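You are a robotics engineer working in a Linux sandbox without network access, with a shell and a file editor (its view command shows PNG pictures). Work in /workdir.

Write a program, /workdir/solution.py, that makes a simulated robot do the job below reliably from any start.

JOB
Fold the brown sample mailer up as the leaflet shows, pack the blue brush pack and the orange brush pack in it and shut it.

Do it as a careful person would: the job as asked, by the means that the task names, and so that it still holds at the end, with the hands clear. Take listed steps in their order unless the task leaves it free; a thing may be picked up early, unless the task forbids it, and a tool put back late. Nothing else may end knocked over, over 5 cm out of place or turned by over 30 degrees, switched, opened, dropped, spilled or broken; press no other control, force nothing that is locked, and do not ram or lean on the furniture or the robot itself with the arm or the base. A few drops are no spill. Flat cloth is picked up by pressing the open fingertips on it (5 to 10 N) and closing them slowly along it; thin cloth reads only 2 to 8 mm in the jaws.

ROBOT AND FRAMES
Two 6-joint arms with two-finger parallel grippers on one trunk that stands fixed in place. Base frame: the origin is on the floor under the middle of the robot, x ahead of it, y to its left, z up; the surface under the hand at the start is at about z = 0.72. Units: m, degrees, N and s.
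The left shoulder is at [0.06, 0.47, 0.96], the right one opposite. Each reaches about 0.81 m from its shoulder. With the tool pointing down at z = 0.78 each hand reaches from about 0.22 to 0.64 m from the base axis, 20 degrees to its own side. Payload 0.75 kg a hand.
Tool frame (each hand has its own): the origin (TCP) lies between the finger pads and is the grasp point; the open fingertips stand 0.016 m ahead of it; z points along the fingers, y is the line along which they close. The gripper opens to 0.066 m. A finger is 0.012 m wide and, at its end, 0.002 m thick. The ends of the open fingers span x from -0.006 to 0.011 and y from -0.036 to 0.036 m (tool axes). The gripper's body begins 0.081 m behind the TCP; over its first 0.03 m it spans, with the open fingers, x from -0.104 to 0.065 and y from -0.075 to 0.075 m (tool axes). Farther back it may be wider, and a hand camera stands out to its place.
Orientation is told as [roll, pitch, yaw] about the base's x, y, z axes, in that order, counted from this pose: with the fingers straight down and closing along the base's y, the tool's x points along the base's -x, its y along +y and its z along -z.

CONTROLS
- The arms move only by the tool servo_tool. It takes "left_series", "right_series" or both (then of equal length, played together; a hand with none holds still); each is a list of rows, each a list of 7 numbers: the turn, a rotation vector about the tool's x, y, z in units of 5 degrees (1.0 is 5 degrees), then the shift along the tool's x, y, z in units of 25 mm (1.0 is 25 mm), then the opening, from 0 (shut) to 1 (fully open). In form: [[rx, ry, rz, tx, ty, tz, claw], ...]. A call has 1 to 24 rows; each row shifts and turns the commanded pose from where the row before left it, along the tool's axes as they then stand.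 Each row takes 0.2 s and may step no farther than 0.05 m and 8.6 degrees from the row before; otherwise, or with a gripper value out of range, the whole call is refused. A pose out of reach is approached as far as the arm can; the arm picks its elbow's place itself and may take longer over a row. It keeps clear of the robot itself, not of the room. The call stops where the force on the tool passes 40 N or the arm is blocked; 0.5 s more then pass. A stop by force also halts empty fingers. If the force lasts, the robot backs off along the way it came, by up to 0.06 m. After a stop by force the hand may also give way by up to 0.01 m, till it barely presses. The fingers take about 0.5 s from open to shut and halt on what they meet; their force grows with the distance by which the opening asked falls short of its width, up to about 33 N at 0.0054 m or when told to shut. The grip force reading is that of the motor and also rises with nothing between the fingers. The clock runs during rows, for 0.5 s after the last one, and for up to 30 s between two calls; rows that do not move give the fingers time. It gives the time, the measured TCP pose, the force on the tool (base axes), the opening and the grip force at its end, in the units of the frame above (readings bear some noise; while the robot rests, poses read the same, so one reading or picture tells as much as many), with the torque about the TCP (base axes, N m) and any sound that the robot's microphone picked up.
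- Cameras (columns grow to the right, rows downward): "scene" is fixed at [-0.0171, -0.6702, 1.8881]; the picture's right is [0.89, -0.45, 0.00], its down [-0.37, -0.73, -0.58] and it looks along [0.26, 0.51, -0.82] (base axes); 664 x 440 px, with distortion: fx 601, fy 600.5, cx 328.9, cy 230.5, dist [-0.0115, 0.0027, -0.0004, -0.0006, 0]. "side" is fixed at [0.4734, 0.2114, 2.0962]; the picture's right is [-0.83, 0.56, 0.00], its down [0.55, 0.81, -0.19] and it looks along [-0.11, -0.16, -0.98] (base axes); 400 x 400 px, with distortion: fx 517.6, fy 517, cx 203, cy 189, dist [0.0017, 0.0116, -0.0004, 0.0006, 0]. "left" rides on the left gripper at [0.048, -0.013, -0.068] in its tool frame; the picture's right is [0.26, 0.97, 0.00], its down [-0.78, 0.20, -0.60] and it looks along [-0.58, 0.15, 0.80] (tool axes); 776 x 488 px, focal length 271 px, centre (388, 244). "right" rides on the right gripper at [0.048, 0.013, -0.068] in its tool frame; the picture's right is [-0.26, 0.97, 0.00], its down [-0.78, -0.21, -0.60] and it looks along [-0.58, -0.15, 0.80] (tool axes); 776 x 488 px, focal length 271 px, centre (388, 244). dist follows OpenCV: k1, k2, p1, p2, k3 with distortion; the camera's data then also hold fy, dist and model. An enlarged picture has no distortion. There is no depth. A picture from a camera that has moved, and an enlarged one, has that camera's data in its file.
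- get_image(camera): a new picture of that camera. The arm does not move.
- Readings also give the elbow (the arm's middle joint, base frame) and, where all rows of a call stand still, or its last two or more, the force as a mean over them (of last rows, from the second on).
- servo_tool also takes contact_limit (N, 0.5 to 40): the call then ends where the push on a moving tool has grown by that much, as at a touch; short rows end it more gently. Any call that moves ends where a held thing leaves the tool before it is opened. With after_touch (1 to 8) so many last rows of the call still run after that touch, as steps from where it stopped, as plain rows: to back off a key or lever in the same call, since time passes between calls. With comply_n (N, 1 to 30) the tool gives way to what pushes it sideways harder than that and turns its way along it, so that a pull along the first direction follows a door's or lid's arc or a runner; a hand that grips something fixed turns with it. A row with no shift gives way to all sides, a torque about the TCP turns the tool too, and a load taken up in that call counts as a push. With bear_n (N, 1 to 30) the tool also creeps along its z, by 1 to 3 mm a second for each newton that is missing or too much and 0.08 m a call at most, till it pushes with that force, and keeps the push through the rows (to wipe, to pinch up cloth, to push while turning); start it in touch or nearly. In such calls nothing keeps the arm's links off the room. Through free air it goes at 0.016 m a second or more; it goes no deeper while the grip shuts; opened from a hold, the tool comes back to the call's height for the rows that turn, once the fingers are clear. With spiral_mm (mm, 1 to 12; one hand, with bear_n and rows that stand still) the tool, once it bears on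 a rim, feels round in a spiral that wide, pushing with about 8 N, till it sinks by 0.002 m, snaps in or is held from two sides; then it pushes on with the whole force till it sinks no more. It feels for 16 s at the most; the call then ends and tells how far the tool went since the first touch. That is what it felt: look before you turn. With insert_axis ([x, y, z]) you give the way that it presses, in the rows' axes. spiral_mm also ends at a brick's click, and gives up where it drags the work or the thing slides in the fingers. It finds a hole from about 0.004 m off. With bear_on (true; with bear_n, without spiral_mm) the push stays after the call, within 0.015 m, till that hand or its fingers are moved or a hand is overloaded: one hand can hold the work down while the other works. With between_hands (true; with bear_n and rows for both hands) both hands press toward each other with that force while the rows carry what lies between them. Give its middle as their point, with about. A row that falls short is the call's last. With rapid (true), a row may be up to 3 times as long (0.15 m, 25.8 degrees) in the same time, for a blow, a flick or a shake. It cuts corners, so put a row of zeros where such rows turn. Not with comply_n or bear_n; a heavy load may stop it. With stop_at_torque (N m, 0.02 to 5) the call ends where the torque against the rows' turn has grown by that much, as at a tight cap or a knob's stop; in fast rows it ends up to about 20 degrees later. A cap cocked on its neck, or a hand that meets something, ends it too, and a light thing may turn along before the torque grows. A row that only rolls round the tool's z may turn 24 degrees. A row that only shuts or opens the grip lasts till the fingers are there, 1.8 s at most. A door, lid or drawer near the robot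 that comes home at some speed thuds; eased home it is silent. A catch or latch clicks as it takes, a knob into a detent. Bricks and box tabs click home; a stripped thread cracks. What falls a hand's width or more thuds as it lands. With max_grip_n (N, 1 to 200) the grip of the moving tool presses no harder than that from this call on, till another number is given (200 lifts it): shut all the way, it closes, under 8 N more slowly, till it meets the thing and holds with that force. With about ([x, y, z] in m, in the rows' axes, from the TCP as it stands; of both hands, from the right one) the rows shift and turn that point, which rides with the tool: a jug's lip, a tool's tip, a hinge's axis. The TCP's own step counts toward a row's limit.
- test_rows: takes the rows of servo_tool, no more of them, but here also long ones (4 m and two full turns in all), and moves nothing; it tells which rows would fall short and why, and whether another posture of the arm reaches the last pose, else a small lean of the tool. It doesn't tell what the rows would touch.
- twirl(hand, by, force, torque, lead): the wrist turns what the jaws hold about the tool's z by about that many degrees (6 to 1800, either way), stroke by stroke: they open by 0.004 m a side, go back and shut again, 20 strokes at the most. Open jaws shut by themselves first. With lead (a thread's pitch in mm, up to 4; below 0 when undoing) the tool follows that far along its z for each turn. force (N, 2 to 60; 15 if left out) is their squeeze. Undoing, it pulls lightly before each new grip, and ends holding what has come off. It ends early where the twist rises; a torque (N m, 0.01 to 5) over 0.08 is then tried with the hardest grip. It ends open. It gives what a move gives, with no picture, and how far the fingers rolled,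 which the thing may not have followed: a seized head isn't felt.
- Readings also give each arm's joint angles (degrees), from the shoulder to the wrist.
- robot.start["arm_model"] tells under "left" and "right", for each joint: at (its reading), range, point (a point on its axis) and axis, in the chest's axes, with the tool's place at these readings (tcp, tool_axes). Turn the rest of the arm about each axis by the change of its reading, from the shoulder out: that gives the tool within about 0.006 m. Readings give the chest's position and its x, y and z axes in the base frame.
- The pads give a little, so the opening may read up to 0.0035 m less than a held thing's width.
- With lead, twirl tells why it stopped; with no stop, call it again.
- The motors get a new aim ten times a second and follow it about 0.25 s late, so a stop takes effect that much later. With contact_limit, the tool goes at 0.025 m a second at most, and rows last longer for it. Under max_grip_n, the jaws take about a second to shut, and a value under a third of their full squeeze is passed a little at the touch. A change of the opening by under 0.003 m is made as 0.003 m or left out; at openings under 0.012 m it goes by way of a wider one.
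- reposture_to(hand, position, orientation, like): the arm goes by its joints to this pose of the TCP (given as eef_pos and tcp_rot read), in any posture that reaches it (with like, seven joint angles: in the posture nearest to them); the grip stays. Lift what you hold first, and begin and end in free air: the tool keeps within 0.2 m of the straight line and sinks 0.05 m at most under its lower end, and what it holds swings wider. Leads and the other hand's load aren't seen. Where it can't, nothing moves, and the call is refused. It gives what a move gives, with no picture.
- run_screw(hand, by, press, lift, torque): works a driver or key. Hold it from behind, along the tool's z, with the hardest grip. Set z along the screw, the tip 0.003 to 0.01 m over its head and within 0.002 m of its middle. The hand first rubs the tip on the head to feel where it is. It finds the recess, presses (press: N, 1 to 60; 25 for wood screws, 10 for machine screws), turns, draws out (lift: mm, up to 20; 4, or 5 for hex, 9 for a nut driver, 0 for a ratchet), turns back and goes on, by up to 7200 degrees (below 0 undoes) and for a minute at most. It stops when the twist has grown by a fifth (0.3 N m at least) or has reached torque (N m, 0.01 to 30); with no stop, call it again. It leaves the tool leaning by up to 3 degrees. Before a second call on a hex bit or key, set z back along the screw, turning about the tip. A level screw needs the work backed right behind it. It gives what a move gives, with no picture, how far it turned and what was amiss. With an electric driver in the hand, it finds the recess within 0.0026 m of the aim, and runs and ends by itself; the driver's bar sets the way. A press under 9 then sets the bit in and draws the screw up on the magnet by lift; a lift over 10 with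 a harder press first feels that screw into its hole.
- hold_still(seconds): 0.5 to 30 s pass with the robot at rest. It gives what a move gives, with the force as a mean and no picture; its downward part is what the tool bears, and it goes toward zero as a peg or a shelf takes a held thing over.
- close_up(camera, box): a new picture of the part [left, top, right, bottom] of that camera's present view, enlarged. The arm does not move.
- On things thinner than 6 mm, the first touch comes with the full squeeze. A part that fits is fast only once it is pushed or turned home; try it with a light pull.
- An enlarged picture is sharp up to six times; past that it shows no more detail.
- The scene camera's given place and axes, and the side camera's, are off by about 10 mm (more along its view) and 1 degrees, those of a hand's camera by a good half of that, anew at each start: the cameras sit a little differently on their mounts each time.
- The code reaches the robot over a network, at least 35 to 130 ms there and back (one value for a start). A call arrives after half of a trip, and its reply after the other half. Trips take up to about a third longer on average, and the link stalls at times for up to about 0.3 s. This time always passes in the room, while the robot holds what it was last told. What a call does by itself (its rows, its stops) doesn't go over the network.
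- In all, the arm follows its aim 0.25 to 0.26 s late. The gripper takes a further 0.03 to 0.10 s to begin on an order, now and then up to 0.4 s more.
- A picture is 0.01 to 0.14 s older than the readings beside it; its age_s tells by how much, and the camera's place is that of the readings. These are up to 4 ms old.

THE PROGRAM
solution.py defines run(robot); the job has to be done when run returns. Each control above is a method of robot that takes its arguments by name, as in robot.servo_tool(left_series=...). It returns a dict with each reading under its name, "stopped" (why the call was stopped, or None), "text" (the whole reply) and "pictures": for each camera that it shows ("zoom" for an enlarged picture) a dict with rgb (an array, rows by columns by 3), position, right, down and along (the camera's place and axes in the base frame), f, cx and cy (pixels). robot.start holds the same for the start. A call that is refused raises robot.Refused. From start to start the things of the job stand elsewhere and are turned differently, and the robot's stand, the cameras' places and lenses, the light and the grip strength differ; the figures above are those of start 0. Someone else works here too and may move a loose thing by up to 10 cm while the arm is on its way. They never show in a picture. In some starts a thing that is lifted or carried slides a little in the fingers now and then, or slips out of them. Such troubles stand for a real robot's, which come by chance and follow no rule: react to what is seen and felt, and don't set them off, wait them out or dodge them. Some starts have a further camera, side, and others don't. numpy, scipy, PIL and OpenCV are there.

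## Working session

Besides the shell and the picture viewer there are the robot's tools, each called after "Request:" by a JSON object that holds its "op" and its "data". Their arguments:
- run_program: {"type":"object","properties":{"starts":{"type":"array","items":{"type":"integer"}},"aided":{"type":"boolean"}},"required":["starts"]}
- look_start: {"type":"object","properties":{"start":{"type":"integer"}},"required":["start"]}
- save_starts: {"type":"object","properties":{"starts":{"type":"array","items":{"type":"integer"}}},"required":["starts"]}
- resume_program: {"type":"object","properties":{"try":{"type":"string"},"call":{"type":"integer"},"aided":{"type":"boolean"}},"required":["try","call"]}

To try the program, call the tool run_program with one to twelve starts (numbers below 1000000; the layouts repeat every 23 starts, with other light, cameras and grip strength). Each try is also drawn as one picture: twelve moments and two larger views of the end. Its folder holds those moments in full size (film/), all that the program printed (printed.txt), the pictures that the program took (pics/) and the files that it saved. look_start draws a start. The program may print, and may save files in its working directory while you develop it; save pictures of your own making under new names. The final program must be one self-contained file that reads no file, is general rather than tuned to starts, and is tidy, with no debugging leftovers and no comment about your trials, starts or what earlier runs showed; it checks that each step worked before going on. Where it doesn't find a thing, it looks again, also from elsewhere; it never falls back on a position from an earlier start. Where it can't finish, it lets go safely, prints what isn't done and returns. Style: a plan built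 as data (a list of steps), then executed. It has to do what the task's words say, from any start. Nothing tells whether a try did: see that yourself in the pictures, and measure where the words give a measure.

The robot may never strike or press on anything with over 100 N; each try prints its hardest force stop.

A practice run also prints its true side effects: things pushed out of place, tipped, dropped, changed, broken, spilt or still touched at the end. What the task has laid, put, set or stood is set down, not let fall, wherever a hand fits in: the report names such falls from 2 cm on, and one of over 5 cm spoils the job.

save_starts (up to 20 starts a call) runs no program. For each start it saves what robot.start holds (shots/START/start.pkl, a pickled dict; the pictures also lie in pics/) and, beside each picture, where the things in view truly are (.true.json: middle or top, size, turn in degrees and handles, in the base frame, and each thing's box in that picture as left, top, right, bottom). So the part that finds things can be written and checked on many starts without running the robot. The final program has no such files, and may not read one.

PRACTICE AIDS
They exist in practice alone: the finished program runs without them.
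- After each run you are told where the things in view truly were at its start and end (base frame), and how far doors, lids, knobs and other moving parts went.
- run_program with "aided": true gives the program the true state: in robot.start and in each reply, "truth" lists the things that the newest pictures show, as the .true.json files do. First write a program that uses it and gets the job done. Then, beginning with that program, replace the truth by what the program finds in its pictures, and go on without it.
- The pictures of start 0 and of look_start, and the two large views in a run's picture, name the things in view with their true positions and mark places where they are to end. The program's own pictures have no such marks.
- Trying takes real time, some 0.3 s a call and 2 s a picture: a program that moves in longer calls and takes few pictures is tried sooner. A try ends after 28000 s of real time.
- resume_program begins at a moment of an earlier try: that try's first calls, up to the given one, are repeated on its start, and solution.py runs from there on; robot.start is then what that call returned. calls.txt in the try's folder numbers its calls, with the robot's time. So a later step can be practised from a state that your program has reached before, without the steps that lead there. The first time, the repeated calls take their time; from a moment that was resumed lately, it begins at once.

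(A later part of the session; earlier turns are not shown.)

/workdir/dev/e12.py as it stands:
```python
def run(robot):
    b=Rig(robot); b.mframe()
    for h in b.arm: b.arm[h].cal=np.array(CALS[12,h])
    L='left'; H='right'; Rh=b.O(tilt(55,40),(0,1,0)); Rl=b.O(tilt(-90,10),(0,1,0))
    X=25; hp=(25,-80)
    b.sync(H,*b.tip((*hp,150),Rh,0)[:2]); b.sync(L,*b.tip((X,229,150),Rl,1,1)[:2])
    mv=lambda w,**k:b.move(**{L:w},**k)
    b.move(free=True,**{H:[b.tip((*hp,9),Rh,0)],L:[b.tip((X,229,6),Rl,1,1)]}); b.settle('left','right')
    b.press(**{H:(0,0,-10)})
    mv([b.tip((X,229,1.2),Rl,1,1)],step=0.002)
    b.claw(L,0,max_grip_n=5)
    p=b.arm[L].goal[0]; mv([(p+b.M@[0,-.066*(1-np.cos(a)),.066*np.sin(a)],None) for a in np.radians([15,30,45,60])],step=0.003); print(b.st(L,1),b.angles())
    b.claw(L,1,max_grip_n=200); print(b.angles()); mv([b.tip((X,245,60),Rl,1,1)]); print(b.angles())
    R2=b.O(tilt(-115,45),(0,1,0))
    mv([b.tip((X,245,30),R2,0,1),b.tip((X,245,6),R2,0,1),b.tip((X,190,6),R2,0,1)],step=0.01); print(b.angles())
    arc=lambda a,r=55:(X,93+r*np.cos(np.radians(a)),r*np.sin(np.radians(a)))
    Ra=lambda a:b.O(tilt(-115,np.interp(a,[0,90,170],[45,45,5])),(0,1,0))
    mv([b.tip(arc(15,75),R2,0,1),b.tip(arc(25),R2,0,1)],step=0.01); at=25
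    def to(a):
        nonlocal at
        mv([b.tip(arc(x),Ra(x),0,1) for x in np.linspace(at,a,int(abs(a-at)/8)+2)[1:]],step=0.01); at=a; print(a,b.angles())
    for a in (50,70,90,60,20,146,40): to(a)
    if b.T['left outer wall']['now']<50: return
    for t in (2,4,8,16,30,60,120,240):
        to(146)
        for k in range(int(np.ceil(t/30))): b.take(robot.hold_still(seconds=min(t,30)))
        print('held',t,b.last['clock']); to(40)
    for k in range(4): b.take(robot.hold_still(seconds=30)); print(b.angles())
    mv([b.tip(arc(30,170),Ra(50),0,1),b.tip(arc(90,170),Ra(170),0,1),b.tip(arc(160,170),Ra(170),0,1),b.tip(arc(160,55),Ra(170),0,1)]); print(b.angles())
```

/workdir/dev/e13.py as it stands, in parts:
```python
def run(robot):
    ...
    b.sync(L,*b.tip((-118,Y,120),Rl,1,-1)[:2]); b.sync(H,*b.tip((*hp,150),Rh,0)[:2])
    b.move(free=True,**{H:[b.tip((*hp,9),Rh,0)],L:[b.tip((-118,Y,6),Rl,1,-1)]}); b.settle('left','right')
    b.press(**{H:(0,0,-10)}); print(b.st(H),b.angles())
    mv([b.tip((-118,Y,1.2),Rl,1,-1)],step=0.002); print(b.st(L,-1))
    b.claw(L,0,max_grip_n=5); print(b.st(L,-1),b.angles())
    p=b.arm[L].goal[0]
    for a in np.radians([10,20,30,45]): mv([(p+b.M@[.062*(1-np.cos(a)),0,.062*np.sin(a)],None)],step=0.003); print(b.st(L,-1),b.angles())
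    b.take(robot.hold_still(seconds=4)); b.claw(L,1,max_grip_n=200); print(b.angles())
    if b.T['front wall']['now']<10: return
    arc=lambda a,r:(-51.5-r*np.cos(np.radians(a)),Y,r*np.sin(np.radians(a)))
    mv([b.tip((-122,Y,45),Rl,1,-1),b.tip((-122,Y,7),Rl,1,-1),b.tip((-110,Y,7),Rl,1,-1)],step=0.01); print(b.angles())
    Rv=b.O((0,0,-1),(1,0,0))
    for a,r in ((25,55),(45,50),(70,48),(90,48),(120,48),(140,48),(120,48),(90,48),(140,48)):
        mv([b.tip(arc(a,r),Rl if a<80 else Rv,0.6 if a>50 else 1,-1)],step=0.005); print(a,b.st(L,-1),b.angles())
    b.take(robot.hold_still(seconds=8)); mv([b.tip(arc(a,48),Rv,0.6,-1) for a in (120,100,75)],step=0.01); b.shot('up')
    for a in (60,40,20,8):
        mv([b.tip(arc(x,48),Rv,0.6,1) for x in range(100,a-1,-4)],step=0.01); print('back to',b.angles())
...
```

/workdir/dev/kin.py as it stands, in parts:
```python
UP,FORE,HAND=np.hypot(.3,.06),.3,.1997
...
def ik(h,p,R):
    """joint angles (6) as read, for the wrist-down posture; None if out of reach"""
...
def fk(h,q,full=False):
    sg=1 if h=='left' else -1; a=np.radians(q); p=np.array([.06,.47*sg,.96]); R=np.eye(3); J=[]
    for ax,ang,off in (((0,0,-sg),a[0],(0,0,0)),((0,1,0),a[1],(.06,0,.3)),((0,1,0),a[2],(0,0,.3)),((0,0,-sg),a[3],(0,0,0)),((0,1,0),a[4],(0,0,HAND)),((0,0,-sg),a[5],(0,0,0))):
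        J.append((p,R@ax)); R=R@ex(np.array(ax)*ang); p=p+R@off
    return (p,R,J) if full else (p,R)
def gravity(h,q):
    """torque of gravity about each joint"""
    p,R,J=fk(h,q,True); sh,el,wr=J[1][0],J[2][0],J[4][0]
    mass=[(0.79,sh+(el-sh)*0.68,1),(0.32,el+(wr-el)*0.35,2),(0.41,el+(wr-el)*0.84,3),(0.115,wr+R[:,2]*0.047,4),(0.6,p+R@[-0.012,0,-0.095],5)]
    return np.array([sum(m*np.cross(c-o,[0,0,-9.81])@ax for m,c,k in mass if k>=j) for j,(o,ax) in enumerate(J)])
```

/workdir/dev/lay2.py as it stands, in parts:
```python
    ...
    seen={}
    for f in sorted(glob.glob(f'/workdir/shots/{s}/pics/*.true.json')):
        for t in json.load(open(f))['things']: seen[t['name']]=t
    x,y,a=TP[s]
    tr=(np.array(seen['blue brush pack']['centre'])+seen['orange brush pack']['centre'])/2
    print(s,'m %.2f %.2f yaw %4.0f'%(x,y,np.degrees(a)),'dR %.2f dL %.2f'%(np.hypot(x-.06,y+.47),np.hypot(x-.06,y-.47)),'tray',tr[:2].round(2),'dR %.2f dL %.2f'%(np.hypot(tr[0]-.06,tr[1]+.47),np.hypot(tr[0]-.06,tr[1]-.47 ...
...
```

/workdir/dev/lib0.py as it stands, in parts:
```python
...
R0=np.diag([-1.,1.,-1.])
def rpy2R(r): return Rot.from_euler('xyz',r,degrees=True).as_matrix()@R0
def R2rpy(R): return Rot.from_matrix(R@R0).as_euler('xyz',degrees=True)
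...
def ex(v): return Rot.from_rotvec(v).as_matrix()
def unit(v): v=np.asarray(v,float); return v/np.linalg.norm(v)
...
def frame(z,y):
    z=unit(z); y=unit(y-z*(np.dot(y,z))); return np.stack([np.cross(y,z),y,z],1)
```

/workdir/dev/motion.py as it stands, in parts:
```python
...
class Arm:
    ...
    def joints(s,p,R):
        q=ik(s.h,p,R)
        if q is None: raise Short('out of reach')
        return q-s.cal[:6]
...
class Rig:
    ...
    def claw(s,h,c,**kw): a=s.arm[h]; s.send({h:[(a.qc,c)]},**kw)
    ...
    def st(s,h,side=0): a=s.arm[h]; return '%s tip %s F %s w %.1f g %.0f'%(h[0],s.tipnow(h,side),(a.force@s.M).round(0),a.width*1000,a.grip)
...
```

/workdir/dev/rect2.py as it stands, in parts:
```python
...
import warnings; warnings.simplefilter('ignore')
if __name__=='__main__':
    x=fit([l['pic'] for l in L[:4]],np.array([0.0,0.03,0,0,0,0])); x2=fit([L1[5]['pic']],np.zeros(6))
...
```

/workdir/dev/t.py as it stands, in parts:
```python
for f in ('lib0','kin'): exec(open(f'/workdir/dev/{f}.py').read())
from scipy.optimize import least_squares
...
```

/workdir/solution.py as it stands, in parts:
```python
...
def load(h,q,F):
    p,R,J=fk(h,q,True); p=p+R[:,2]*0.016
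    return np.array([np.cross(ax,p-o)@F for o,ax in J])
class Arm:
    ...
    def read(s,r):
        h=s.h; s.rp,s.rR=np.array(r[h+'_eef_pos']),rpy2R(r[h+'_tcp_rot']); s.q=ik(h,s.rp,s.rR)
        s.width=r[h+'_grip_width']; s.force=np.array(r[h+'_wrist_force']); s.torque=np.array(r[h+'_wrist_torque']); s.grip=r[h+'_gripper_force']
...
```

View /workdir/runs/003_start0/leaf.png

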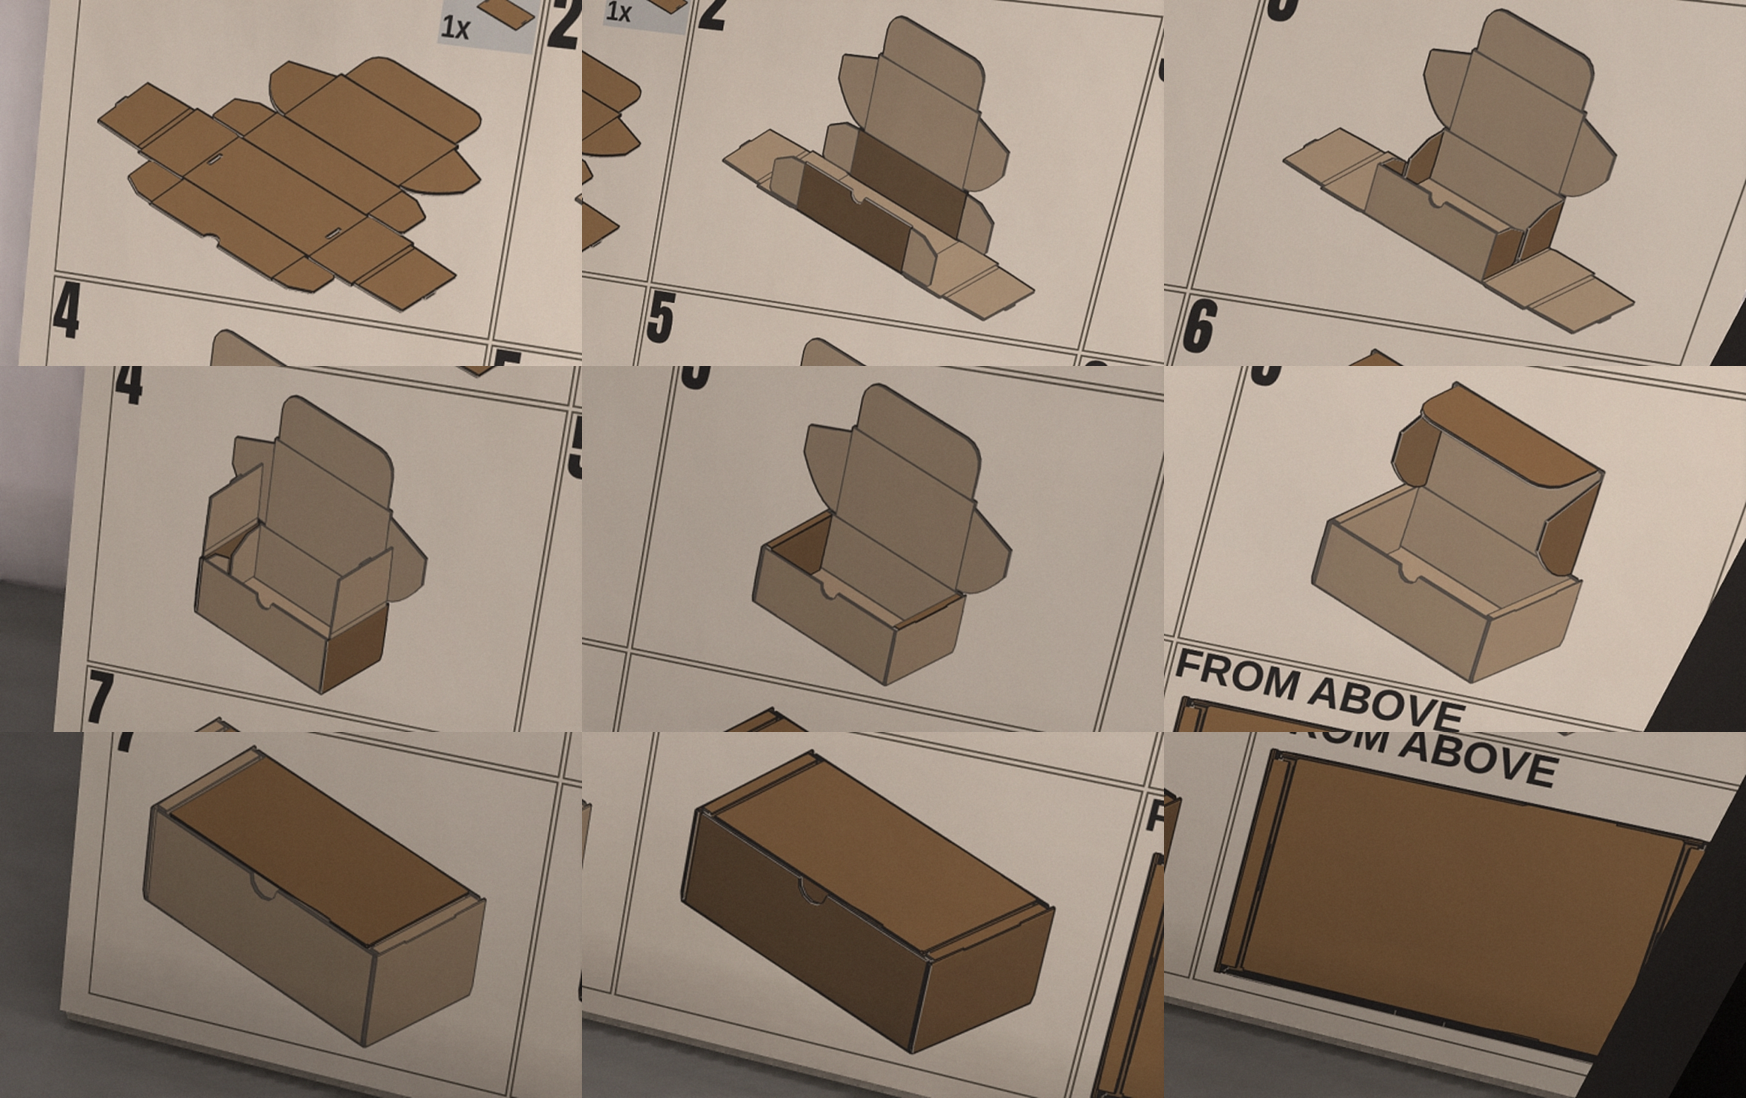

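View /workdir/pics/m.png

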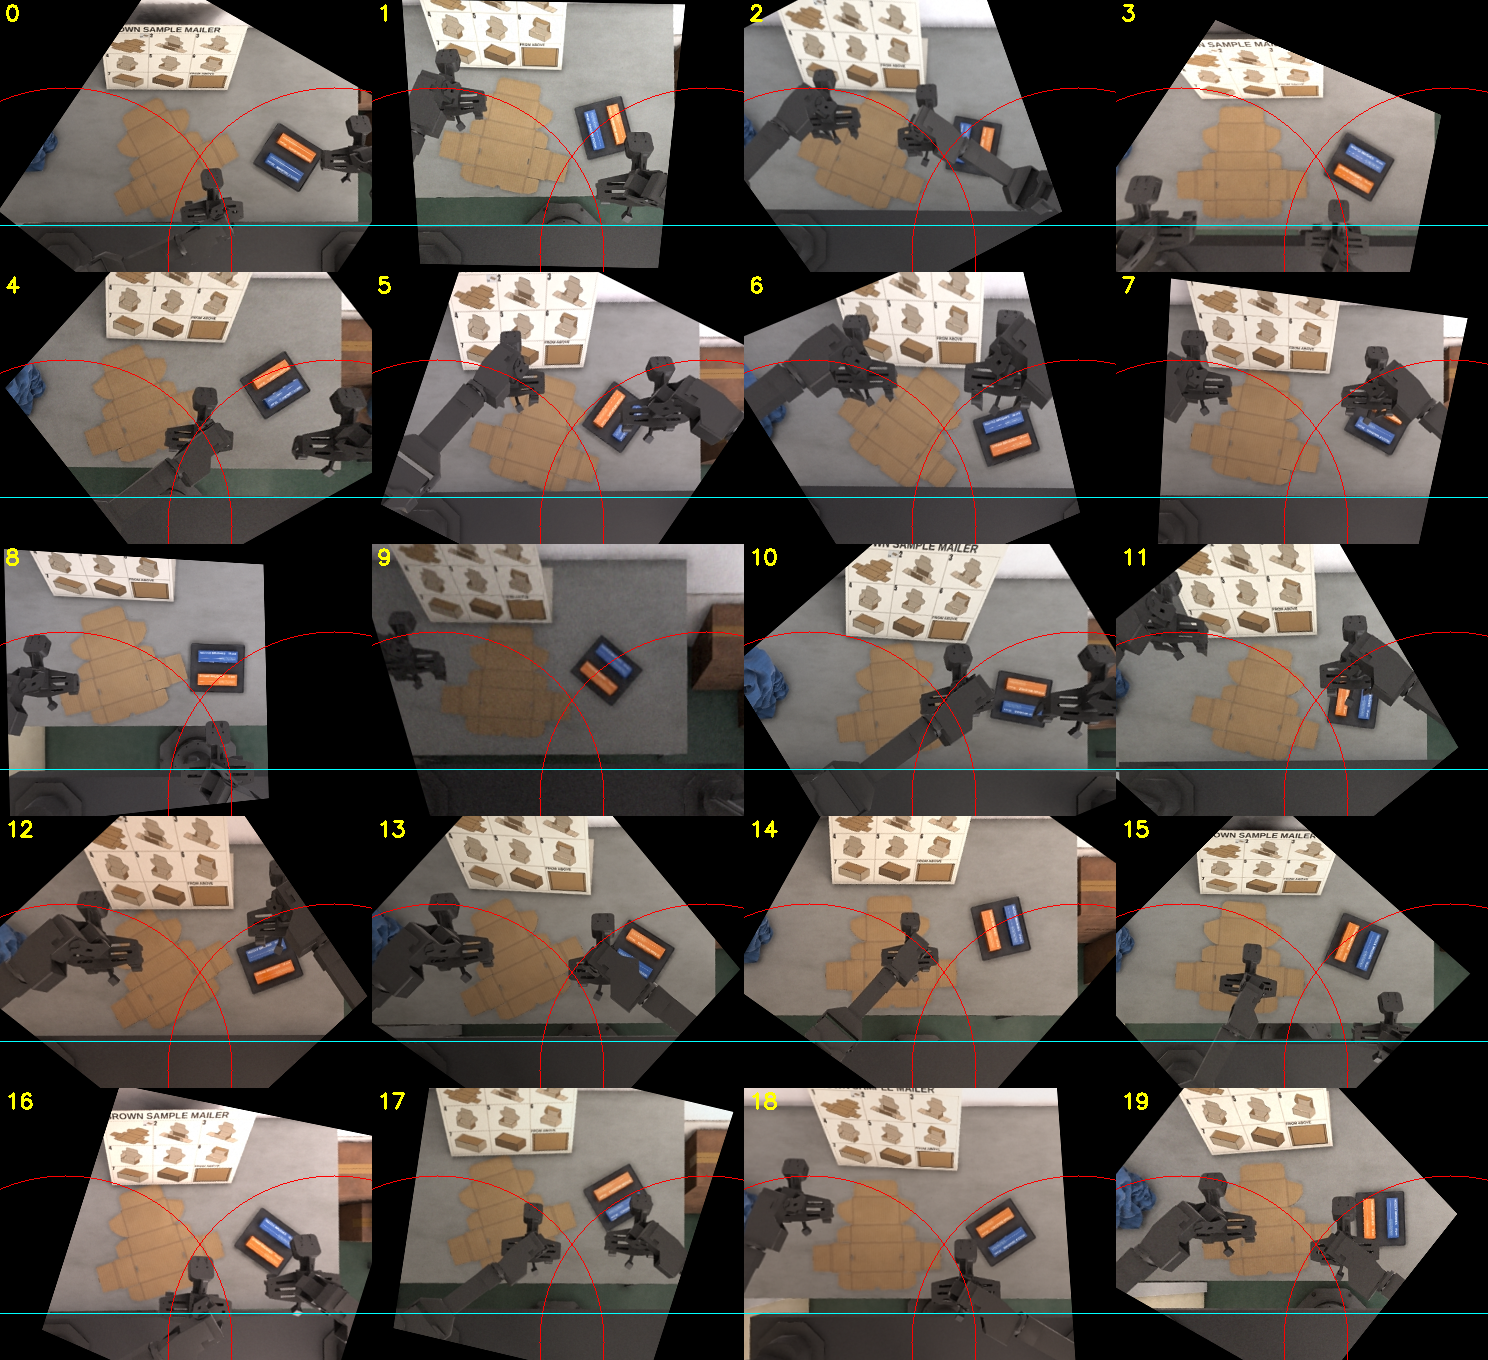

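```bash
cd /workdir/dev; cat > lay3.py <<'E'
for f in ('lib0','model'): exec(open(f'/workdir/dev/{f}.py').read())
import glob
TP=np.load('/workdir/dev/true_poses.npy')
pts=S_POINT[S_HINGE<0][:,:2]
floor=np.array(PANELS['floor'][3])/1000
def put(P,x,y,a): return P@np.array([[np.cos(a),np.sin(a)],[-np.sin(a),np.cos(a)]])+[x,y]
LAY=[]
for s in range(20):
    seen={}
    for f in sorted(glob.glob(f'/workdir/shots/{s}/pics/*.true.json')):
        for t in json.load(open(f))['things']: seen[t['name']]=t
    tr=seen.get('black sample tray')
    if tr is None:
        tr=dict(centre=(np.array(seen['blue brush pack']['centre'])+seen['orange brush pack']['centre'])/2,yaw=seen['blue brush pack']['yaw']-90,size=[.17,.19])
    LAY.append(dict(m=TP[s].tolist(),tray=[*tr['centre'][:2],tr['yaw']],packs=[[*seen[n+' brush pack']['centre'][:2],seen[n+' brush pack']['yaw']] for n in ('blue','orange')]))
    P0=put(pts,*TP[s]); lo,hi=P0[:,0].min(),P0[:,0].max(); out=[]
    for a in np.radians([10,0,-10,-20,-30,-40]):
        best=(9,0,0)
        for x in np.arange(0.28,0.48,0.005):
            P=put(pts,x,0,a)
            if P[:,0].min()<0.18 or P[:,0].max()>hi+0.002 or put(floor,x,0,a)[:,0].min()<lo: continue
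            for y in np.arange(0.35,-0.05,-0.005):
                q=put(P+[0,y]-tr['centre'][:2],0,0,-np.radians(tr['yaw']))
                if np.linalg.norm(np.maximum(abs(q)-np.array(tr['size'][:2])/2,0),axis=1).min()<0.015: break
                best=min(best,(np.hypot(x-.06,y+.47),x,y))
        out.append('%.2f(%.2f %.2f)'%best)
    print('%2d lo %.2f hi %.2f'%(s,lo,hi),*out)
json.dump(LAY,open('/workdir/dev/lay.json','w'),default=float)
E
python3 lay3.py; cd ../runs; for r in 025* 026* 027* 028* 029*; do echo $r $(stat -c '%y' $r/solution.py $r/film.png | cut -c12-19) $(tail -1 $r/calls.txt | cut -c1-60); done; head -12 028*/printed.txt; cat /workdir/shots/12/pics/000_side.true.json | python3 -c "import json,sys; [print(t) for t in json.load(sys.stdin)['things'] if 'mailer ' not in t['name']]"
```

```text
 0 lo 0.18 hi 0.60 0.58(0.31 0.05) 0.55(0.30 0.02) 0.52(0.31 -0.01) 0.54(0.33 -0.00) 0.56(0.34 0.01) 9.00(0.00 0.00)
 1 lo 0.28 hi 0.69 0.72(0.35 0.19) 0.68(0.33 0.15) 0.70(0.35 0.17) 0.72(0.36 0.19) 0.75(0.37 0.21) 0.77(0.38 0.23)
 2 lo 0.20 hi 0.62 0.75(0.32 0.23) 0.74(0.30 0.23) 0.69(0.31 0.17) 0.71(0.33 0.18) 0.73(0.34 0.21) 0.76(0.36 0.22)
 3 lo 0.21 hi 0.60 0.74(0.31 0.22) 0.71(0.30 0.20) 0.69(0.31 0.17) 9.00(0.00 0.00) 9.00(0.00 0.00) 9.00(0.00 0.00)
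 4 lo 0.29 hi 0.71 0.55(0.36 -0.00) 0.53(0.34 -0.02) 0.56(0.36 0.00) 0.60(0.37 0.04) 0.63(0.38 0.07) 0.65(0.39 0.09)
 5 lo 0.18 hi 0.60 0.70(0.31 0.18) 0.63(0.30 0.11) 0.64(0.32 0.12) 9.00(0.00 0.00) 9.00(0.00 0.00) 9.00(0.00 0.00)
 6 lo 0.18 hi 0.61 0.65(0.31 0.13) 0.64(0.30 0.12) 0.64(0.31 0.12) 0.64(0.33 0.11) 0.67(0.34 0.13) 0.69(0.36 0.15)
 7 lo 0.21 hi 0.62 0.64(0.31 0.12) 0.57(0.30 0.04) 0.59(0.31 0.06) 0.62(0.34 0.08) 0.65(0.36 0.11) 0.68(0.36 0.14)
 8 lo 0.33 hi 0.74 0.82(0.40 0.27) 0.80(0.38 0.26) 0.76(0.40 0.21) 0.79(0.41 0.24) 0.81(0.42 0.26) 0.83(0.43 0.27)
 9 lo 0.28 hi 0.67 0.69(0.35 0.15) 0.69(0.33 0.16) 0.72(0.35 0.19) 0.74(0.36 0.21) 0.75(0.37 0.21) 0.77(0.40 0.22)
10 lo 0.22 hi 0.62 0.61(0.31 0.08) 0.59(0.30 0.07) 0.54(0.31 0.01) 0.57(0.33 0.03) 0.60(0.34 0.06) 0.62(0.36 0.07)
11 lo 0.19 hi 0.60 0.72(0.31 0.20) 0.71(0.30 0.19) 0.72(0.31 0.20) 0.68(0.33 0.15) 0.69(0.34 0.16) 9.00(0.00 0.00)
12 lo 0.21 hi 0.62 0.60(0.31 0.07) 0.58(0.30 0.06) 0.59(0.31 0.06) 0.61(0.33 0.07) 0.62(0.34 0.09) 0.65(0.37 0.10)
13 lo 0.23 hi 0.65 0.60(0.31 0.07) 0.55(0.31 0.02) 0.59(0.34 0.04) 0.62(0.37 0.07) 0.65(0.34 0.12) 0.67(0.36 0.12)
14 lo 0.29 hi 0.68 0.65(0.36 0.10) 0.59(0.35 0.05) 0.63(0.36 0.08) 0.65(0.38 0.10) 0.67(0.39 0.12) 0.70(0.40 0.14)
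15 lo 0.25 hi 0.65 0.71(0.33 0.18) 0.65(0.32 0.12) 0.68(0.34 0.15) 0.71(0.35 0.18) 0.74(0.36 0.21) 0.76(0.36 0.22)
16 lo 0.20 hi 0.62 0.63(0.31 0.11) 0.58(0.30 0.05) 0.57(0.31 0.04) 0.59(0.33 0.05) 0.62(0.35 0.07) 0.65(0.37 0.10)
17 lo 0.30 hi 0.72 0.66(0.37 0.11) 0.63(0.36 0.08) 0.66(0.37 0.11) 0.69(0.39 0.13) 0.72(0.40 0.17) 0.74(0.41 0.19)
18 lo 0.25 hi 0.64 0.64(0.32 0.11) 0.61(0.30 0.09) 0.63(0.33 0.10) 0.66(0.33 0.13) 0.67(0.34 0.13) 0.68(0.36 0.14)
19 lo 0.29 hi 0.68 0.64(0.36 0.09) 0.63(0.34 0.09) 0.59(0.36 0.04) 0.62(0.37 0.06) 0.64(0.38 0.08) 0.66(0.39 0.10)
025_start12 09:54:03 00:00:00 40 118.3 s servo_tool
026_start12 09:58:50 00:00:00 57 720.9 s hold_still
027_start12 10:16:38 00:00:00 18 46.0 s servo_tool
028_start12 10:19:08 00:00:00 63 732.2 s hold_still
029_start12 10:48:58 00:00:00 9 17.9 s reposture_to
l tip [ 24.1 163.   66.7] F [ 1. -1. -2.] w 0.0 g 18 liw=27 lwt=-1 | m [ 0 -2  1] 0 t0
liw=27 lwt=-1 | m [ 0 -2  1] 0 t0
liw=27 lwt=-1 | m [-1 -3  1] 0 t0
liw=26 lwt=-1 | m [  2 -16   1] 2 t0
50 liw=68 low=22 lwt=15 | m [  4 -26   1] 3 t0
70 liw=104 low=41 lwt=15 | m [  4 -26   1] 3 t0
90 liw=118 low=32 lwt=11 | m [  3 -25   1] 3 t0
60 liw=105 low=11 lwt=8 | m [  3 -25   1] 3 t0
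20 liw=61 low=17 lwt=3 | m [  3 -25   1] 3 t0
146 liw=60 low=131 lwt=2 | m [  3 -25   1] 3 t0
40 liw=60 low=66 lwt=2 | m [  4 -25   1] 3 t0
146 liw=60 low=132 lwt=2 | m [  3 -24   1] 3 t0
{'name': 'brown sample mailer', 'centre': [0.359, 0.101, 0.721], 'size': [0.186, 0.103, 0.003], 'yaw': -59.0, 'tilt': 0, 'foot_top_z': [0.72, 0.723], 'box': [137, 154, 219, 207]}
{'name': 'blue brush pack', 'centre': [0.473, -0.228, 0.733], 'size': [0.135, 0.038, 0.018], 'yaw': -70.0, 'tilt': 0, 'foot_top_z': [0.724, 0.742], 'box': [283, 215, 345, 252]}
{'name': 'orange brush pack', 'centre': [0.398, -0.256, 0.733], 'size': [0.135, 0.038, 0.018], 'yaw': -70.0, 'tilt': 0, 'foot_top_z': [0.724, 0.742], 'box': [272, 246, 334, 284]}
{'name': 'black sample tray', 'centre': [0.435, -0.242, 0.724], 'size': [0.17, 0.19, 0.008], 'yaw': -160.0, 'tilt': 0, 'foot_top_z': [0.72, 0.728], 'box': [257, 203, 349, 300]}
```

```bash
cd /workdir/dev; MUJOCO_GL=osmesa python3 -c "
import mujoco
m=mujoco.MjModel.from_xml_string('<mujoco><worldbody><geom size=\"1\"/></worldbody></mujoco>')
r=mujoco.Renderer(m,100,100); print('ok')" 2>&1 | tail -1; MUJOCO_GL=egl python3 -c "
import mujoco
m=mujoco.MjModel.from_xml_string('<mujoco><worldbody><geom size=\"1\"/></worldbody></mujoco>')
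r=mujoco.Renderer(m,100,100); print('ok')" 2>&1 | tail -1; python3 - <<'E'
import pickle
s=pickle.load(open('/workdir/shots/12/start.pkl','rb'))
print(s.keys()); print(s['text']); print({k:v for k,v in s['pictures']['scene'].items() if k!='rgb'}); print([ (j['at'],j['range']) for j in s['arm_model']['left']['joints']] if 'joints' in s['arm_model']['left'] else s['arm_model']['left'])
E
cat /workdir/runs/029_start12/calls.txt
```

```text
AttributeError: 'NoneType' object has no attribute 'glGetError'
AttributeError: 'NoneType' object has no attribute 'eglQueryString'
dict_keys(['stopped', 'text', 'clock', 'left_eef_pos', 'left_tcp_rot', 'left_wrist_force', 'left_wrist_torque', 'left_grip_width', 'left_gripper_force', 'left_joint angles', 'left_elbow', 'right_eef_pos', 'right_tcp_rot', 'right_wrist_force', 'right_wrist_torque', 'right_grip_width', 'right_gripper_force', 'right_joint angles', 'right_elbow', 'chest position', 'chest axes', 'pictures', 'arm_model'])
clock: 0.0
left_eef_pos: [0.3329, 0.1228, 1.0441]
left_tcp_rot: [0.7, 0.5, -0.1]
left_wrist_force: [-0.3, -0.7, 0.3]
left_wrist_torque: [0.04, -0.05, 0.02]
left_grip_width: 0.066
left_gripper_force: 0.1
left_joint angles: [51.9, 17.0, 0.0, 70.3, 0.0, 93.6, 51.8]
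left_elbow: [0.1489, 0.3559, 1.2289]
right_eef_pos: [0.3957, -0.249, 1.0362]
right_tcp_rot: [-0.4, 0.5, 0.0]
right_wrist_force: [0.6, 0.2, 0.2]
right_wrist_torque: [-0.05, 0.02, -0.01]
right_grip_width: 0.066
right_gripper_force: 0.0
right_joint angles: [33.4, 8.7, 0.0, 83.4, 0.0, 88.5, 33.3]
right_elbow: [0.1469, -0.4131, 1.247]
chest position: [-0.0001, -0.0, 0.9601]
chest axes: [[1.0, -0.0004, 0.0], [0.0004, 1.0, 0.0], [0.0, 0.0, 1.0]]
{'position': array([ 0.2127, -0.7144,  1.3763]), 'right': array([ 0.9731, -0.2303,  0.    ]), 'down': array([-0.1589, -0.6716, -0.7237]), 'along': array([ 0.1667,  0.7042, -0.6902]), 'f': 601.0, 'cx': 328.9, 'cy': 230.5, 'fy': 600.5, 'dist': array([-0.0115,  0.0027, -0.0004, -0.0006,  0.    ]), 'model': 'radial', 'age_s': 0.073}
{'at': [51.86, 17.0, 0.0, 70.25, -0.02, 93.57, 51.77], 'range': [[-175.0, 175.0], [-104.0, 70.0], [0.0, 0.0], [2.0, 178.0], [-175.0, 175.0], [-105.0, 126.0], [-175.0, 175.0]], 'point': [[0.06, 0.47, -0.048], [0.06, 0.47, 0.0], [0.06, 0.47, 0.0], [0.1493, 0.3562, 0.2695], [0.2727, 0.1991, 0.279], [0.3344, 0.1205, 0.2838], [0.3335, 0.1217, 0.1791]], 'axis': [[0.0, 0.0, -1.0], [0.7865, 0.6176, 0.0], [0.0, 0.0, 0.0], [0.7865, 0.6176, 0.0], [-0.6168, 0.7856, -0.0478], [0.7865, 0.6176, 0.0003], [0.0087, -0.0115, 0.9999]], 'slides': [False, False, False, False, False, False, False], 'tcp': [0.3328, 0.1228, 0.0841], 'tool_axes': [[-1.0, 0.0007, 0.0079], [0.0008, 0.9999, 0.0115], [-0.0079, 0.0115, -0.9999]]}
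1 1.4 s reposture_to
2 3.5 s servo_tool
3 5.5 s servo_tool
4 7.8 s servo_tool
5 10.0 s servo_tool
6 12.2 s servo_tool
7 14.5 s servo_tool
8 16.5 s servo_tool
9 17.9 s reposture_to
```

```bash
cd /workdir/dev; cat > sim.py <<'E'
"""My own rough model of the cell, built from measurements; used to check motions before trying them."""
import sys,time,copy,mujoco
for _f in ('lib0','kin','model'): exec(open(f'/workdir/dev/{_f}.py').read())
from scipy.spatial import ConvexHull
LAY=json.load(open('/workdir/dev/lay.json'))
SIM_KP=np.array([2.7,4.8,4.5,1.5,2.8,0.5]); SIM_SAG=np.array([0,0.2,0.13,0.3,0.3,0]); SIM_PLAY=np.array([0.19,0.45,0.1,0.22,0.27,0.22]); SIM_PL=np.array([0,0.1,0.1,0,0,0])
LONG={'front':'front wall','back':'back wall','lid':'lid','tuck':'tuck flap'}
for n,s in (('L','left'),('R','right')):
    for k,v in dict(fear='front ear',bear='back ear',wing='lid wing',outer='outer wall',top='wall top',inner='inner wall').items(): LONG[k+n]=s+' '+v
HLEN=dict(front=180,back=180,lid=164,tuck=157,fear=58,bear=58,wing=91,outer=106,top=97,inner=97)
def V(a): return ' '.join('%.6f'%x for x in np.ravel(a))
def build(lay,mu_t,mu_f,mu_c):
    mesh=[]; 
    def panel(n):
        par,h,ax,o=PANELS[n]; o=np.array(o,float)
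        if n.startswith('inner'): o=np.array([p for p in o if abs(p[1])<226]); o[:,1]=np.clip(o[:,1],-224.4,224.4)
        o=o[ConvexHull(o).vertices]; area=ConvexHull(o).volume*1e-6
        v=np.array([(*p,z) for p in o for z in (-1.35,1.35)])/1000; mesh.append(f'<mesh name="{n}" vertex="{V(v)}"/>')
        g=f'<geom name="{n}" type="mesh" mesh="{n}" mass="{area*0.45}" friction="{mu_c}" rgba=".7 .5 .3 1"/>'
        if n=='floor': g=f'<geom name="floor" type="box" size=".0515 .0933 .00135" mass="{area*0.45}" friction="{mu_c}" rgba=".7 .5 .3 1"/>'
        kids=''.join(panel(m) for m in NAMES if PANELS[m][0]==n)
        if par is None:
            x,y,a=lay['m']; return f'<body name="floor" pos="{x} {y} .72135" euler="0 0 {a}"><freejoint name="floor"/>{g}{kids}</body>'
        k=0.16*HLEN[n.rstrip('LR')]/106
        return f'<body name="{n}"><joint name="{n}" pos="{h[0]/1000} {h[1]/1000} 0" axis="{ax[0]} {ax[1]} 0" stiffness="{k}" damping="{k*0.03}" armature="4e-5" range="-1.0 2.46" solreflimit=".005 1" solimplimit=".99 .999 .001"/>{g}{kids}</body>'
    blank=panel('floor')
    for sg,nm in ((1,'p'),(-1,'m')):
        v=[(x,sg*y,z) for z,xs,ys in ((16,(-1,9),(0,2)),(-4,(-9,16),(0,10.6))) for x in xs for y in ys]; mesh.append(f'<mesh name="tip{nm}" vertex="{V(np.array(v)/1000)}"/>')
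        v=[(x,sg*y,z) for z,xs,ys in ((-4,(-9,16),(1,10.6)),(-40,(-24,30),(4.4,26)),(-50,(-28,34),(5,26)),(-70,(-28,34),(6.7,26))) for x in xs for y in ys]; mesh.append(f'<mesh name="fin{nm}" vertex="{V(np.array(v)/1000)}"/>')
    arms=''; act=''; eq=''; exc=''
    for h,sg in (('left',1),('right',-1)):
        J=lambda i,ax:f'<joint name="{h}{i}" axis="{ax}" armature="{0.25 if i<3 else 0.04}" solreffriction=".004 1" solimpfriction=".999 .9999 .001" frictionloss="0.1"/>'
        C=f'contype="{2 if sg>0 else 4}" conaffinity="{5 if sg>0 else 3}" friction="{mu_f}" rgba="{".3 .3 .5 1" if sg>0 else ".3 .5 .3 1"}" density="300"'
        fing=''.join(f'<body name="{h}f{nm}" gravcomp="1"><joint name="{h}f{nm}" type="slide" axis="0 {s} 0" range="0 .033" armature="0.5" damping="1"/><geom name="{h}.tip{nm}" type="mesh" mesh="tip{nm}" {C}/><geom name="{h}.fin{nm}" type="mesh" mesh="fin{nm}" {C}/></body>' for s,nm in ((1,'p'),(-1,'m')))
        arms+=f'''<body name="{h}0" pos=".06 {.47*sg} .96" gravcomp="1">{J(0,f"0 0 {-sg}")}<inertial pos="0 0 0" mass=".5" diaginertia=".01 .01 .01"/>
<body gravcomp="1">{J(1,"0 1 0")}<geom name="{h}.upper" type="box" pos="0 0 .15" size=".02 .04 .15" {C}/><body pos=".06 0 .3" gravcomp="1">{J(2,"0 1 0")}<geom name="{h}.fore" type="box" pos="0 0 .1" size=".025 .04 .1" {C}/>
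<body pos="0 0 .3" gravcomp="1">{J(3,f"0 0 {-sg}")}<geom name="{h}.fore2" type="box" pos="0 0 -.04" size=".025 .04 .06" {C}/><body gravcomp="1">{J(4,"0 1 0")}<geom name="{h}.wrist" type="box" pos="0 0 .035" size=".03 .04 .04" {C}/>
<body name="{h}" pos="0 0 {HAND}" gravcomp="1">{J(5,f"0 0 {-sg}")}<geom name="{h}.rail" type="box" pos="0 0 -.085" size=".03 .076 .015" {C}/><geom name="{h}.motor" type="box" pos="0 0 -.115" size=".03 .035 .015" {C}/>
<geom name="{h}.cam" type="box" pos=".048 {-sg*0.013} -.0835" size=".018 .014 .012" {C}/><geom name="{h}.mount" type="box" pos="-.067 0 -.108" size=".037 .024 .027" {C}/>{fing}</body></body></body></body></body></body>'''
        for i in range(6): act+=f'<position name="{h}{i}" joint="{h}{i}" kp="{SIM_KP[i]*57.3}" kv="{SIM_KP[i]*57.3*0.08}"/>'
        act+=f'<position name="{h}g" joint="{h}fp" kp="24000" kv="300" forcerange="-66 66"/>'
        eq+=f'<joint joint1="{h}fp" joint2="{h}fm" solref=".004 1" solimp=".99 .999 .001"/>'; exc+=f'<exclude body1="{h}fp" body2="{h}fm"/>'
    P=S_POINT[:,:2]@ex([0,0,lay['m'][2]])[:2,:2].T+lay['m'][:2]; lo,hi=P[:,0].min()-0.012,P[:,0].max()+0.02
    x,y,a=lay['tray']
    things=f'<body name="tray" pos="{x} {y} .722" euler="0 0 {np.radians(a)}"><freejoint/><geom name="tray" type="box" size=".085 .095 .002" mass=".12" rgba=".15 .15 .15 1"/>'
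    things+=''.join(f'<geom name="tray.{i}" type="box" pos="{p}" size="{s}" mass=".005" rgba=".15 .15 .15 1"/>' for i,(p,s) in enumerate((('.083 0 .004','.002 .095 .002'),('-.083 0 .004','.002 .095 .002'),('0 .093 .004','.085 .002 .002'),('0 -.093 .004','.085 .002 .002'))))+'</body>'
    for (x,y,a),n,c in zip(lay['packs'],('blue','orange'),('.2 .3 .8 1','.9 .4 .1 1')): things+=f'<body name="{n}" pos="{x} {y} .733" euler="0 0 {np.radians(a)}"><freejoint/><geom name="{n}" type="box" size=".0675 .019 .009" mass=".03" rgba="{c}"/></body>'
    return f'''<mujoco><compiler angle="radian" autolimits="true"/><option timestep="0.002" integrator="implicitfast" cone="elliptic" impratio="10" iterations="30" tolerance="1e-7"><flag multiccd="enable"/></option>
<default><geom solref=".004 1" solimp=".97 .995 .001" friction="{mu_c}"/></default><asset>{"".join(mesh)}</asset><worldbody>
<geom name="table" type="box" pos="{lo+.4} .1 .7" size=".4 .8 .02" friction="{mu_t}" rgba=".75 .75 .75 1"/><geom name="platform" type="box" pos="0.04 0 .70" size=".12 .6 .133" rgba=".4 .4 .4 1"/>
<geom name="leaflet" type="box" pos="{hi+.045} .15 .865" euler="0 .3 0" size=".002 .25 .15" rgba="1 1 .9 1"/>{blank}{things}{arms}</worldbody><actuator>{act}</actuator><equality>{eq}</equality><contact>{exc}</contact></mujoco>'''
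class Robot:
    class Refused(Exception): pass
    def __init__(s,n,err=0,seed=0,mu_t=0.5,mu_f=1.0,mu_c=0.5):
        s.m=m=mujoco.MjModel.from_xml_string(build(LAY[n],mu_t,mu_f,mu_c)); s.d=d=mujoco.MjData(m); rng=np.random.default_rng(seed)
        s.hq=np.array([m.joint(k).qposadr[0] for k in HINGES]); s.set=np.zeros(len(HINGES)); s.latched=set()
        s.qi={h:np.array([m.joint(h+str(i)).qposadr[0] for i in range(6)]) for h in ('left','right')}; s.vi={h:np.array([m.joint(h+str(i)).dofadr[0] for i in range(6)]) for h in s.qi}
        s.ai={h:m.actuator(h+'0').id for h in s.qi}; s.bias={h:rng.normal(0,1,6)*err*np.array([.08,.08,.08,.2,.2,.4]) for h in s.qi}
        s.cmd={'left':(np.array([.33,.12,1.04]),R0),'right':(np.array([.39,-.25,1.04]),R0)}; s.aim={}; s.now={}; s.claw={}; s.jaw={}; s.hits={}; s.label=''; s.calls=0; s.frames=[]
        for h in s.qi:
            s.aim[h]=ik(h,*s.cmd[h]); s.now[h]=s.aim[h].copy(); d.qpos[s.qi[h]]=np.radians(s.aim[h]+s.bias[h]); s.claw[h]=1; s.jaw[h]=0.033
            for k in 'pm': d.qpos[m.joint(h+'f'+k).qposadr[0]]=0.033
        s.gname=[m.geom(i).name for i in range(m.ngeom)]; s.maxgrip={h:200 for h in s.qi}
        s.wait(0.5); d.time=0; s.start=s.reply(None)
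    def state(s): return copy.deepcopy(({k:v for k,v in s.__dict__.items() if k not in('m','d','frames','start')},s.d.qpos.copy(),s.d.qvel.copy(),s.d.time))
    def restore(s,st): s.__dict__.update(copy.deepcopy(st[0])); s.d.qpos[:]=st[1]; s.d.qvel[:]=st[2]; s.d.time=st[3]; s.wait(0.1); s.start=s.reply(None)
    def wait(s,T):
        m,d=s.m,s.d
        for _ in range(int(round(T/0.1))):
            ff={}
            for h in s.qi:
                g=gravity(h,s.now[h]); ff[h]=SIM_SAG*g+np.array([0,0.15,-0.1,0,0,0])+s.bias[h]; m.dof_frictionloss[s.vi[h]]=SIM_KP*(SIM_PLAY+SIM_PL*abs(g))
                F=2*min(33,s.maxgrip[h]); m.actuator_forcerange[s.ai[h]+6]=(-F,66)
            for k in range(5):
                for h in s.qi:
                    s.now[h]+=(s.aim[h]-s.now[h])*0.16; d.ctrl[s.ai[h]:s.ai[h]+6]=np.radians(s.now[h]+ff[h])
                    v=0.0013 if s.maxgrip[h]>100 else 0.0006
                    s.jaw[h]+=np.clip((s.claw[h]*0.033 if s.claw[h]>0.001 else -0.003)-s.jaw[h],-v,v); d.ctrl[s.ai[h]+6]=s.jaw[h]
                th=np.degrees(d.qpos[s.hq]); e=th-s.set
                up=0.53*th-4; dn=th+np.maximum(8,0.3*s.set+8)
                s.set=np.where(e>0,np.maximum(s.set,up),np.minimum(s.set,dn)); s.set+=np.where(e>0,np.maximum(0.61*th-s.set,0),0)*0.02/3
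                for n in 'LR':
                    i=[HINGES.index(k+n) for k in ('outer','top','inner')]
                    if n not in s.latched and th[i[0]]>84 and th[i].sum()>268 and th[i[1:]].sum()>176: s.latched.add(n); s.sound='click'
                    if n in s.latched: s.set[i]=(92,92,92)
                m.qpos_spring[s.hq]=np.radians(s.set); mujoco.mj_step(m,d,10)
            s.scan()
    def scan(s):
        f=np.zeros(6); s.F={h:np.zeros(3) for h in s.qi}; tot={}
        for i,(a,b) in enumerate(s.d.contact.geom):
            A,B=s.gname[a],s.gname[b]; arm=[x.split('.')[0] in s.qi for x in (A,B)]
            if not any(arm) and not any(x.startswith(('tray','leaflet','platform')) for x in (A,B)): continue
            mujoco.mj_contactForce(s.m,s.d,i,f); F=s.d.contact.frame[i].reshape(3,3).T@f[:3]
            if arm[0]: s.F[A.split('.')[0]]-=F
            if arm[1]: s.F[B.split('.')[0]]+=F
            if not any(arm) and {A.split('.')[0],B.split('.')[0]}<={'tray','table','blue','orange'}: continue
            k=tuple(x for x in ((A,B) if arm[0] else (B,A))); tot[k]=tot.get(k,0)+f[0]
        for k,v in tot.items(): s.hits[k]=max(s.hits.get(k,0),v)
        s.touch=tot
    def report(s):
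        t=' '.join('%s>%s:%.0f'%(a.replace('left','L').replace('right','R'),b,v) for (a,b),v in s.hits.items() if v>0.15); s.hits={}; return t
    def truth(s):
        d=s.d; out=[]
        for n,nm,off in (('floor','brown sample mailer',-90),('blue','blue brush pack',0),('orange','orange brush pack',0),('tray','black sample tray',0)):
            b=d.body(n); R=b.xmat.reshape(3,3); out.append(dict(name=nm,centre=b.xpos.tolist(),yaw=np.degrees(np.arctan2(R[1,0],R[0,0]))+off,tilt=np.degrees(np.arccos(min(1,R[2,2])))))
        return out+[dict(name='brown sample mailer '+LONG[n],now=a) for n,a in zip(HINGES,np.degrees(d.qpos[s.hq]))]
    def reply(s,stop):
        r=dict(stopped=stop,text='stopped: '+stop if stop else '',clock=s.d.time,truth=s.truth(),pictures={}); r['text']+=s.__dict__.pop('sound',''); s.calls+=1
        if not r['text']: r['text']='clock'
        for h in s.qi:
            q=np.degrees(s.d.qpos[s.qi[h]])-s.bias[h]; p,R=fk(h,q)
            r.update({h+'_eef_pos':p.tolist(),h+'_tcp_rot':R2rpy(R).tolist(),h+'_wrist_force':s.F[h].tolist(),h+'_wrist_torque':[0,0,0],h+'_grip_width':max(0,2*s.d.qpos[s.m.joint(h+'fp').qposadr[0]]),h+'_gripper_force':max(0,-s.d.actuator_force[s.ai[h]+6]/2),h+'_joint angles':[*q[:2],0,*q[2:]]})
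        return r
    def solve(s,h,p,R):
        q=ik(h,p,R)
        if q is None: raise RuntimeError(h+' out of reach')
        if (q<[-175,-104,2,-175,5,-175]).any() or (q>[175,70,178,175,126,175]).any(): raise RuntimeError(f'{h} joint limit {q.round()}')
        return q
    def servo_tool(s,left_series=None,right_series=None,max_grip_n=None,**kw):
        ser={h:v for h,v in (('left',left_series),('right',right_series)) if v}; n=len(next(iter(ser.values()))); assert n<=24 and not kw,kw
        for h in ser:
            if max_grip_n: s.maxgrip[h]=max_grip_n
        for i in range(n):
            to={}; T=2; dc=False
            for h,v in ser.items():
                r=np.array(v[i]); p,R=s.cmd[h]
                if np.linalg.norm(r[:3])*5>8.6 or np.linalg.norm(r[3:6])>2 or not 0<=r[6]<=1: raise s.Refused(f'row {r}')
                s.cmd[h]=(p+R@r[3:6]*0.025,R@ex(np.radians(r[:3]*5))); to[h]=(s.aim[h],s.solve(h,*s.cmd[h])); T=max(T,int(np.ceil(abs(to[h][1]-to[h][0]).max()/9)))
                if abs(to[h][1]-to[h][0]).max()>40: raise RuntimeError(f'{h} joint jump {to[h]}')
                if not r[:6].any() and abs(r[6]-s.claw[h])>0.05: T=max(T,12 if s.maxgrip[h]<100 else 6)
                s.claw[h]=r[6]
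            for k in range(T):
                for h,(a,b) in to.items(): s.aim[h]=a+(b-a)*(k+1)/T
                s.wait(0.1)
                if max(np.linalg.norm(s.F[h]) for h in ser)>40:
                    for h in ser: s.aim[h]=np.degrees(s.d.qpos[s.qi[h]])-s.bias[h]; s.cmd[h]=fk(h,s.aim[h])
                    s.wait(0.5); return s.reply('force')
        s.wait(0.5); return s.reply(None)
    def reposture_to(s,hand,position,orientation,like=None):
        s.cmd[hand]=(np.array(position),rpy2R(orientation)); a,b=s.aim[hand],s.solve(hand,*s.cmd[hand]); T=int(abs(b-a).max()/6)+3
        for k in range(T): s.aim[hand]=a+(b-a)*(k+1)/T; s.wait(0.1)
        s.wait(0.5); return s.reply(None)
    def hold_still(s,seconds): s.wait(seconds); return s.reply(None)
    def faces(s):
        m,d=s.m,s.d; out=[]
        for i in range(m.ngeom):
            if m.geom_type[i]==7: k=m.geom_dataid[i]; v=m.mesh_vert[m.mesh_vertadr[k]:m.mesh_vertadr[k]+m.mesh_vertnum[k]]
            else: v=np.array([(x,y,z) for x in(-1,1) for y in(-1,1) for z in(-1,1)])*m.geom_size[i]
            out.append((s.gname[i],v@d.geom_xmat[i].reshape(3,3).T+d.geom_xpos[i],m.geom_rgba[i,:3]))
        return out
    def view(s,tag,az=200,el=35,half=0.2,at=(0,0,60),size=380):
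        R=s.d.body('floor').xmat.reshape(3,3); M=ex([0,0,np.arctan2(R[1,0],R[0,0])]); c=s.d.body('floor').xpos+M@np.array(at)/1000
        az,el=np.radians([az,el]); e=M@np.array([np.cos(az)*np.cos(el),np.sin(az)*np.cos(el),np.sin(el)]); u=M@np.array([-np.sin(az),np.cos(az),0]); w=np.cross(e,u)
        im=np.full((size,size,3),255,np.uint8); zb=np.full((size,size),-9.); Y,X=np.mgrid[:size,:size]; k=size/2/half
        for n,v,col in s.faces():
            if n in('platform','leaflet') and el<1 or n.endswith('upper'): continue
            q=np.stack([(v-c)@u*k+size/2,-(v-c)@w*k+size/2,(v-c)@e],1); H=ConvexHull(v)
            for eq in np.unique(H.equations.round(5),axis=0):
                if eq[:3]@e<=0.01: continue
                p=q[abs(v@eq[:3]+eq[3])<3e-5]
                if len(p)<3: continue
                poly=cv2.convexHull(np.round(p[:,:2]*16).astype(np.int32)); mk=np.zeros((size,size),np.uint8); cv2.fillConvexPoly(mk,poly,1,shift=4); cv2.polylines(mk,[poly],True,2,1,shift=4)
                nu,nw,ne=eq[:3]@u,eq[:3]@w,eq[:3]@e; i=np.nonzero(mk); z=np.clip(p[0,2]-((X[i]-p[0,0])*nu-(Y[i]-p[0,1])*nw)/k/ne,p[:,2].min(),p[:,2].max()); ok=z>zb[i]; j=(i[0][ok],i[1][ok])
                zb[j]=z[ok]; im[j]=np.clip(col*255*(0.8+0.4*eq[:3]@unit([-.4,.3,.85])),0,255)*np.where(mk[j]==2,0.6,1)[:,None]
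        cv2.putText(im,tag,(3,14),0,0.45,(200,0,0),1); s.frames.append(im)
    def sheet(s,cols=4):
        f=s.frames+[s.frames[0]*0]*(-len(s.frames)%cols)
        Image.fromarray(np.vstack([np.hstack(f[i:i+cols]) for i in range(0,len(f),cols)])).save('/workdir/pics/m.png')
if __name__=='__main__':
    r=Robot(12); t=time.time(); r.wait(5); print(time.time()-t,r.d.ncon,r.report()); r.view('a',half=.4); r.view('b',az=180,el=89,half=.4); r.sheet(2)
E
python3 sim.py
```

```text
0.3410656452178955 76 
```

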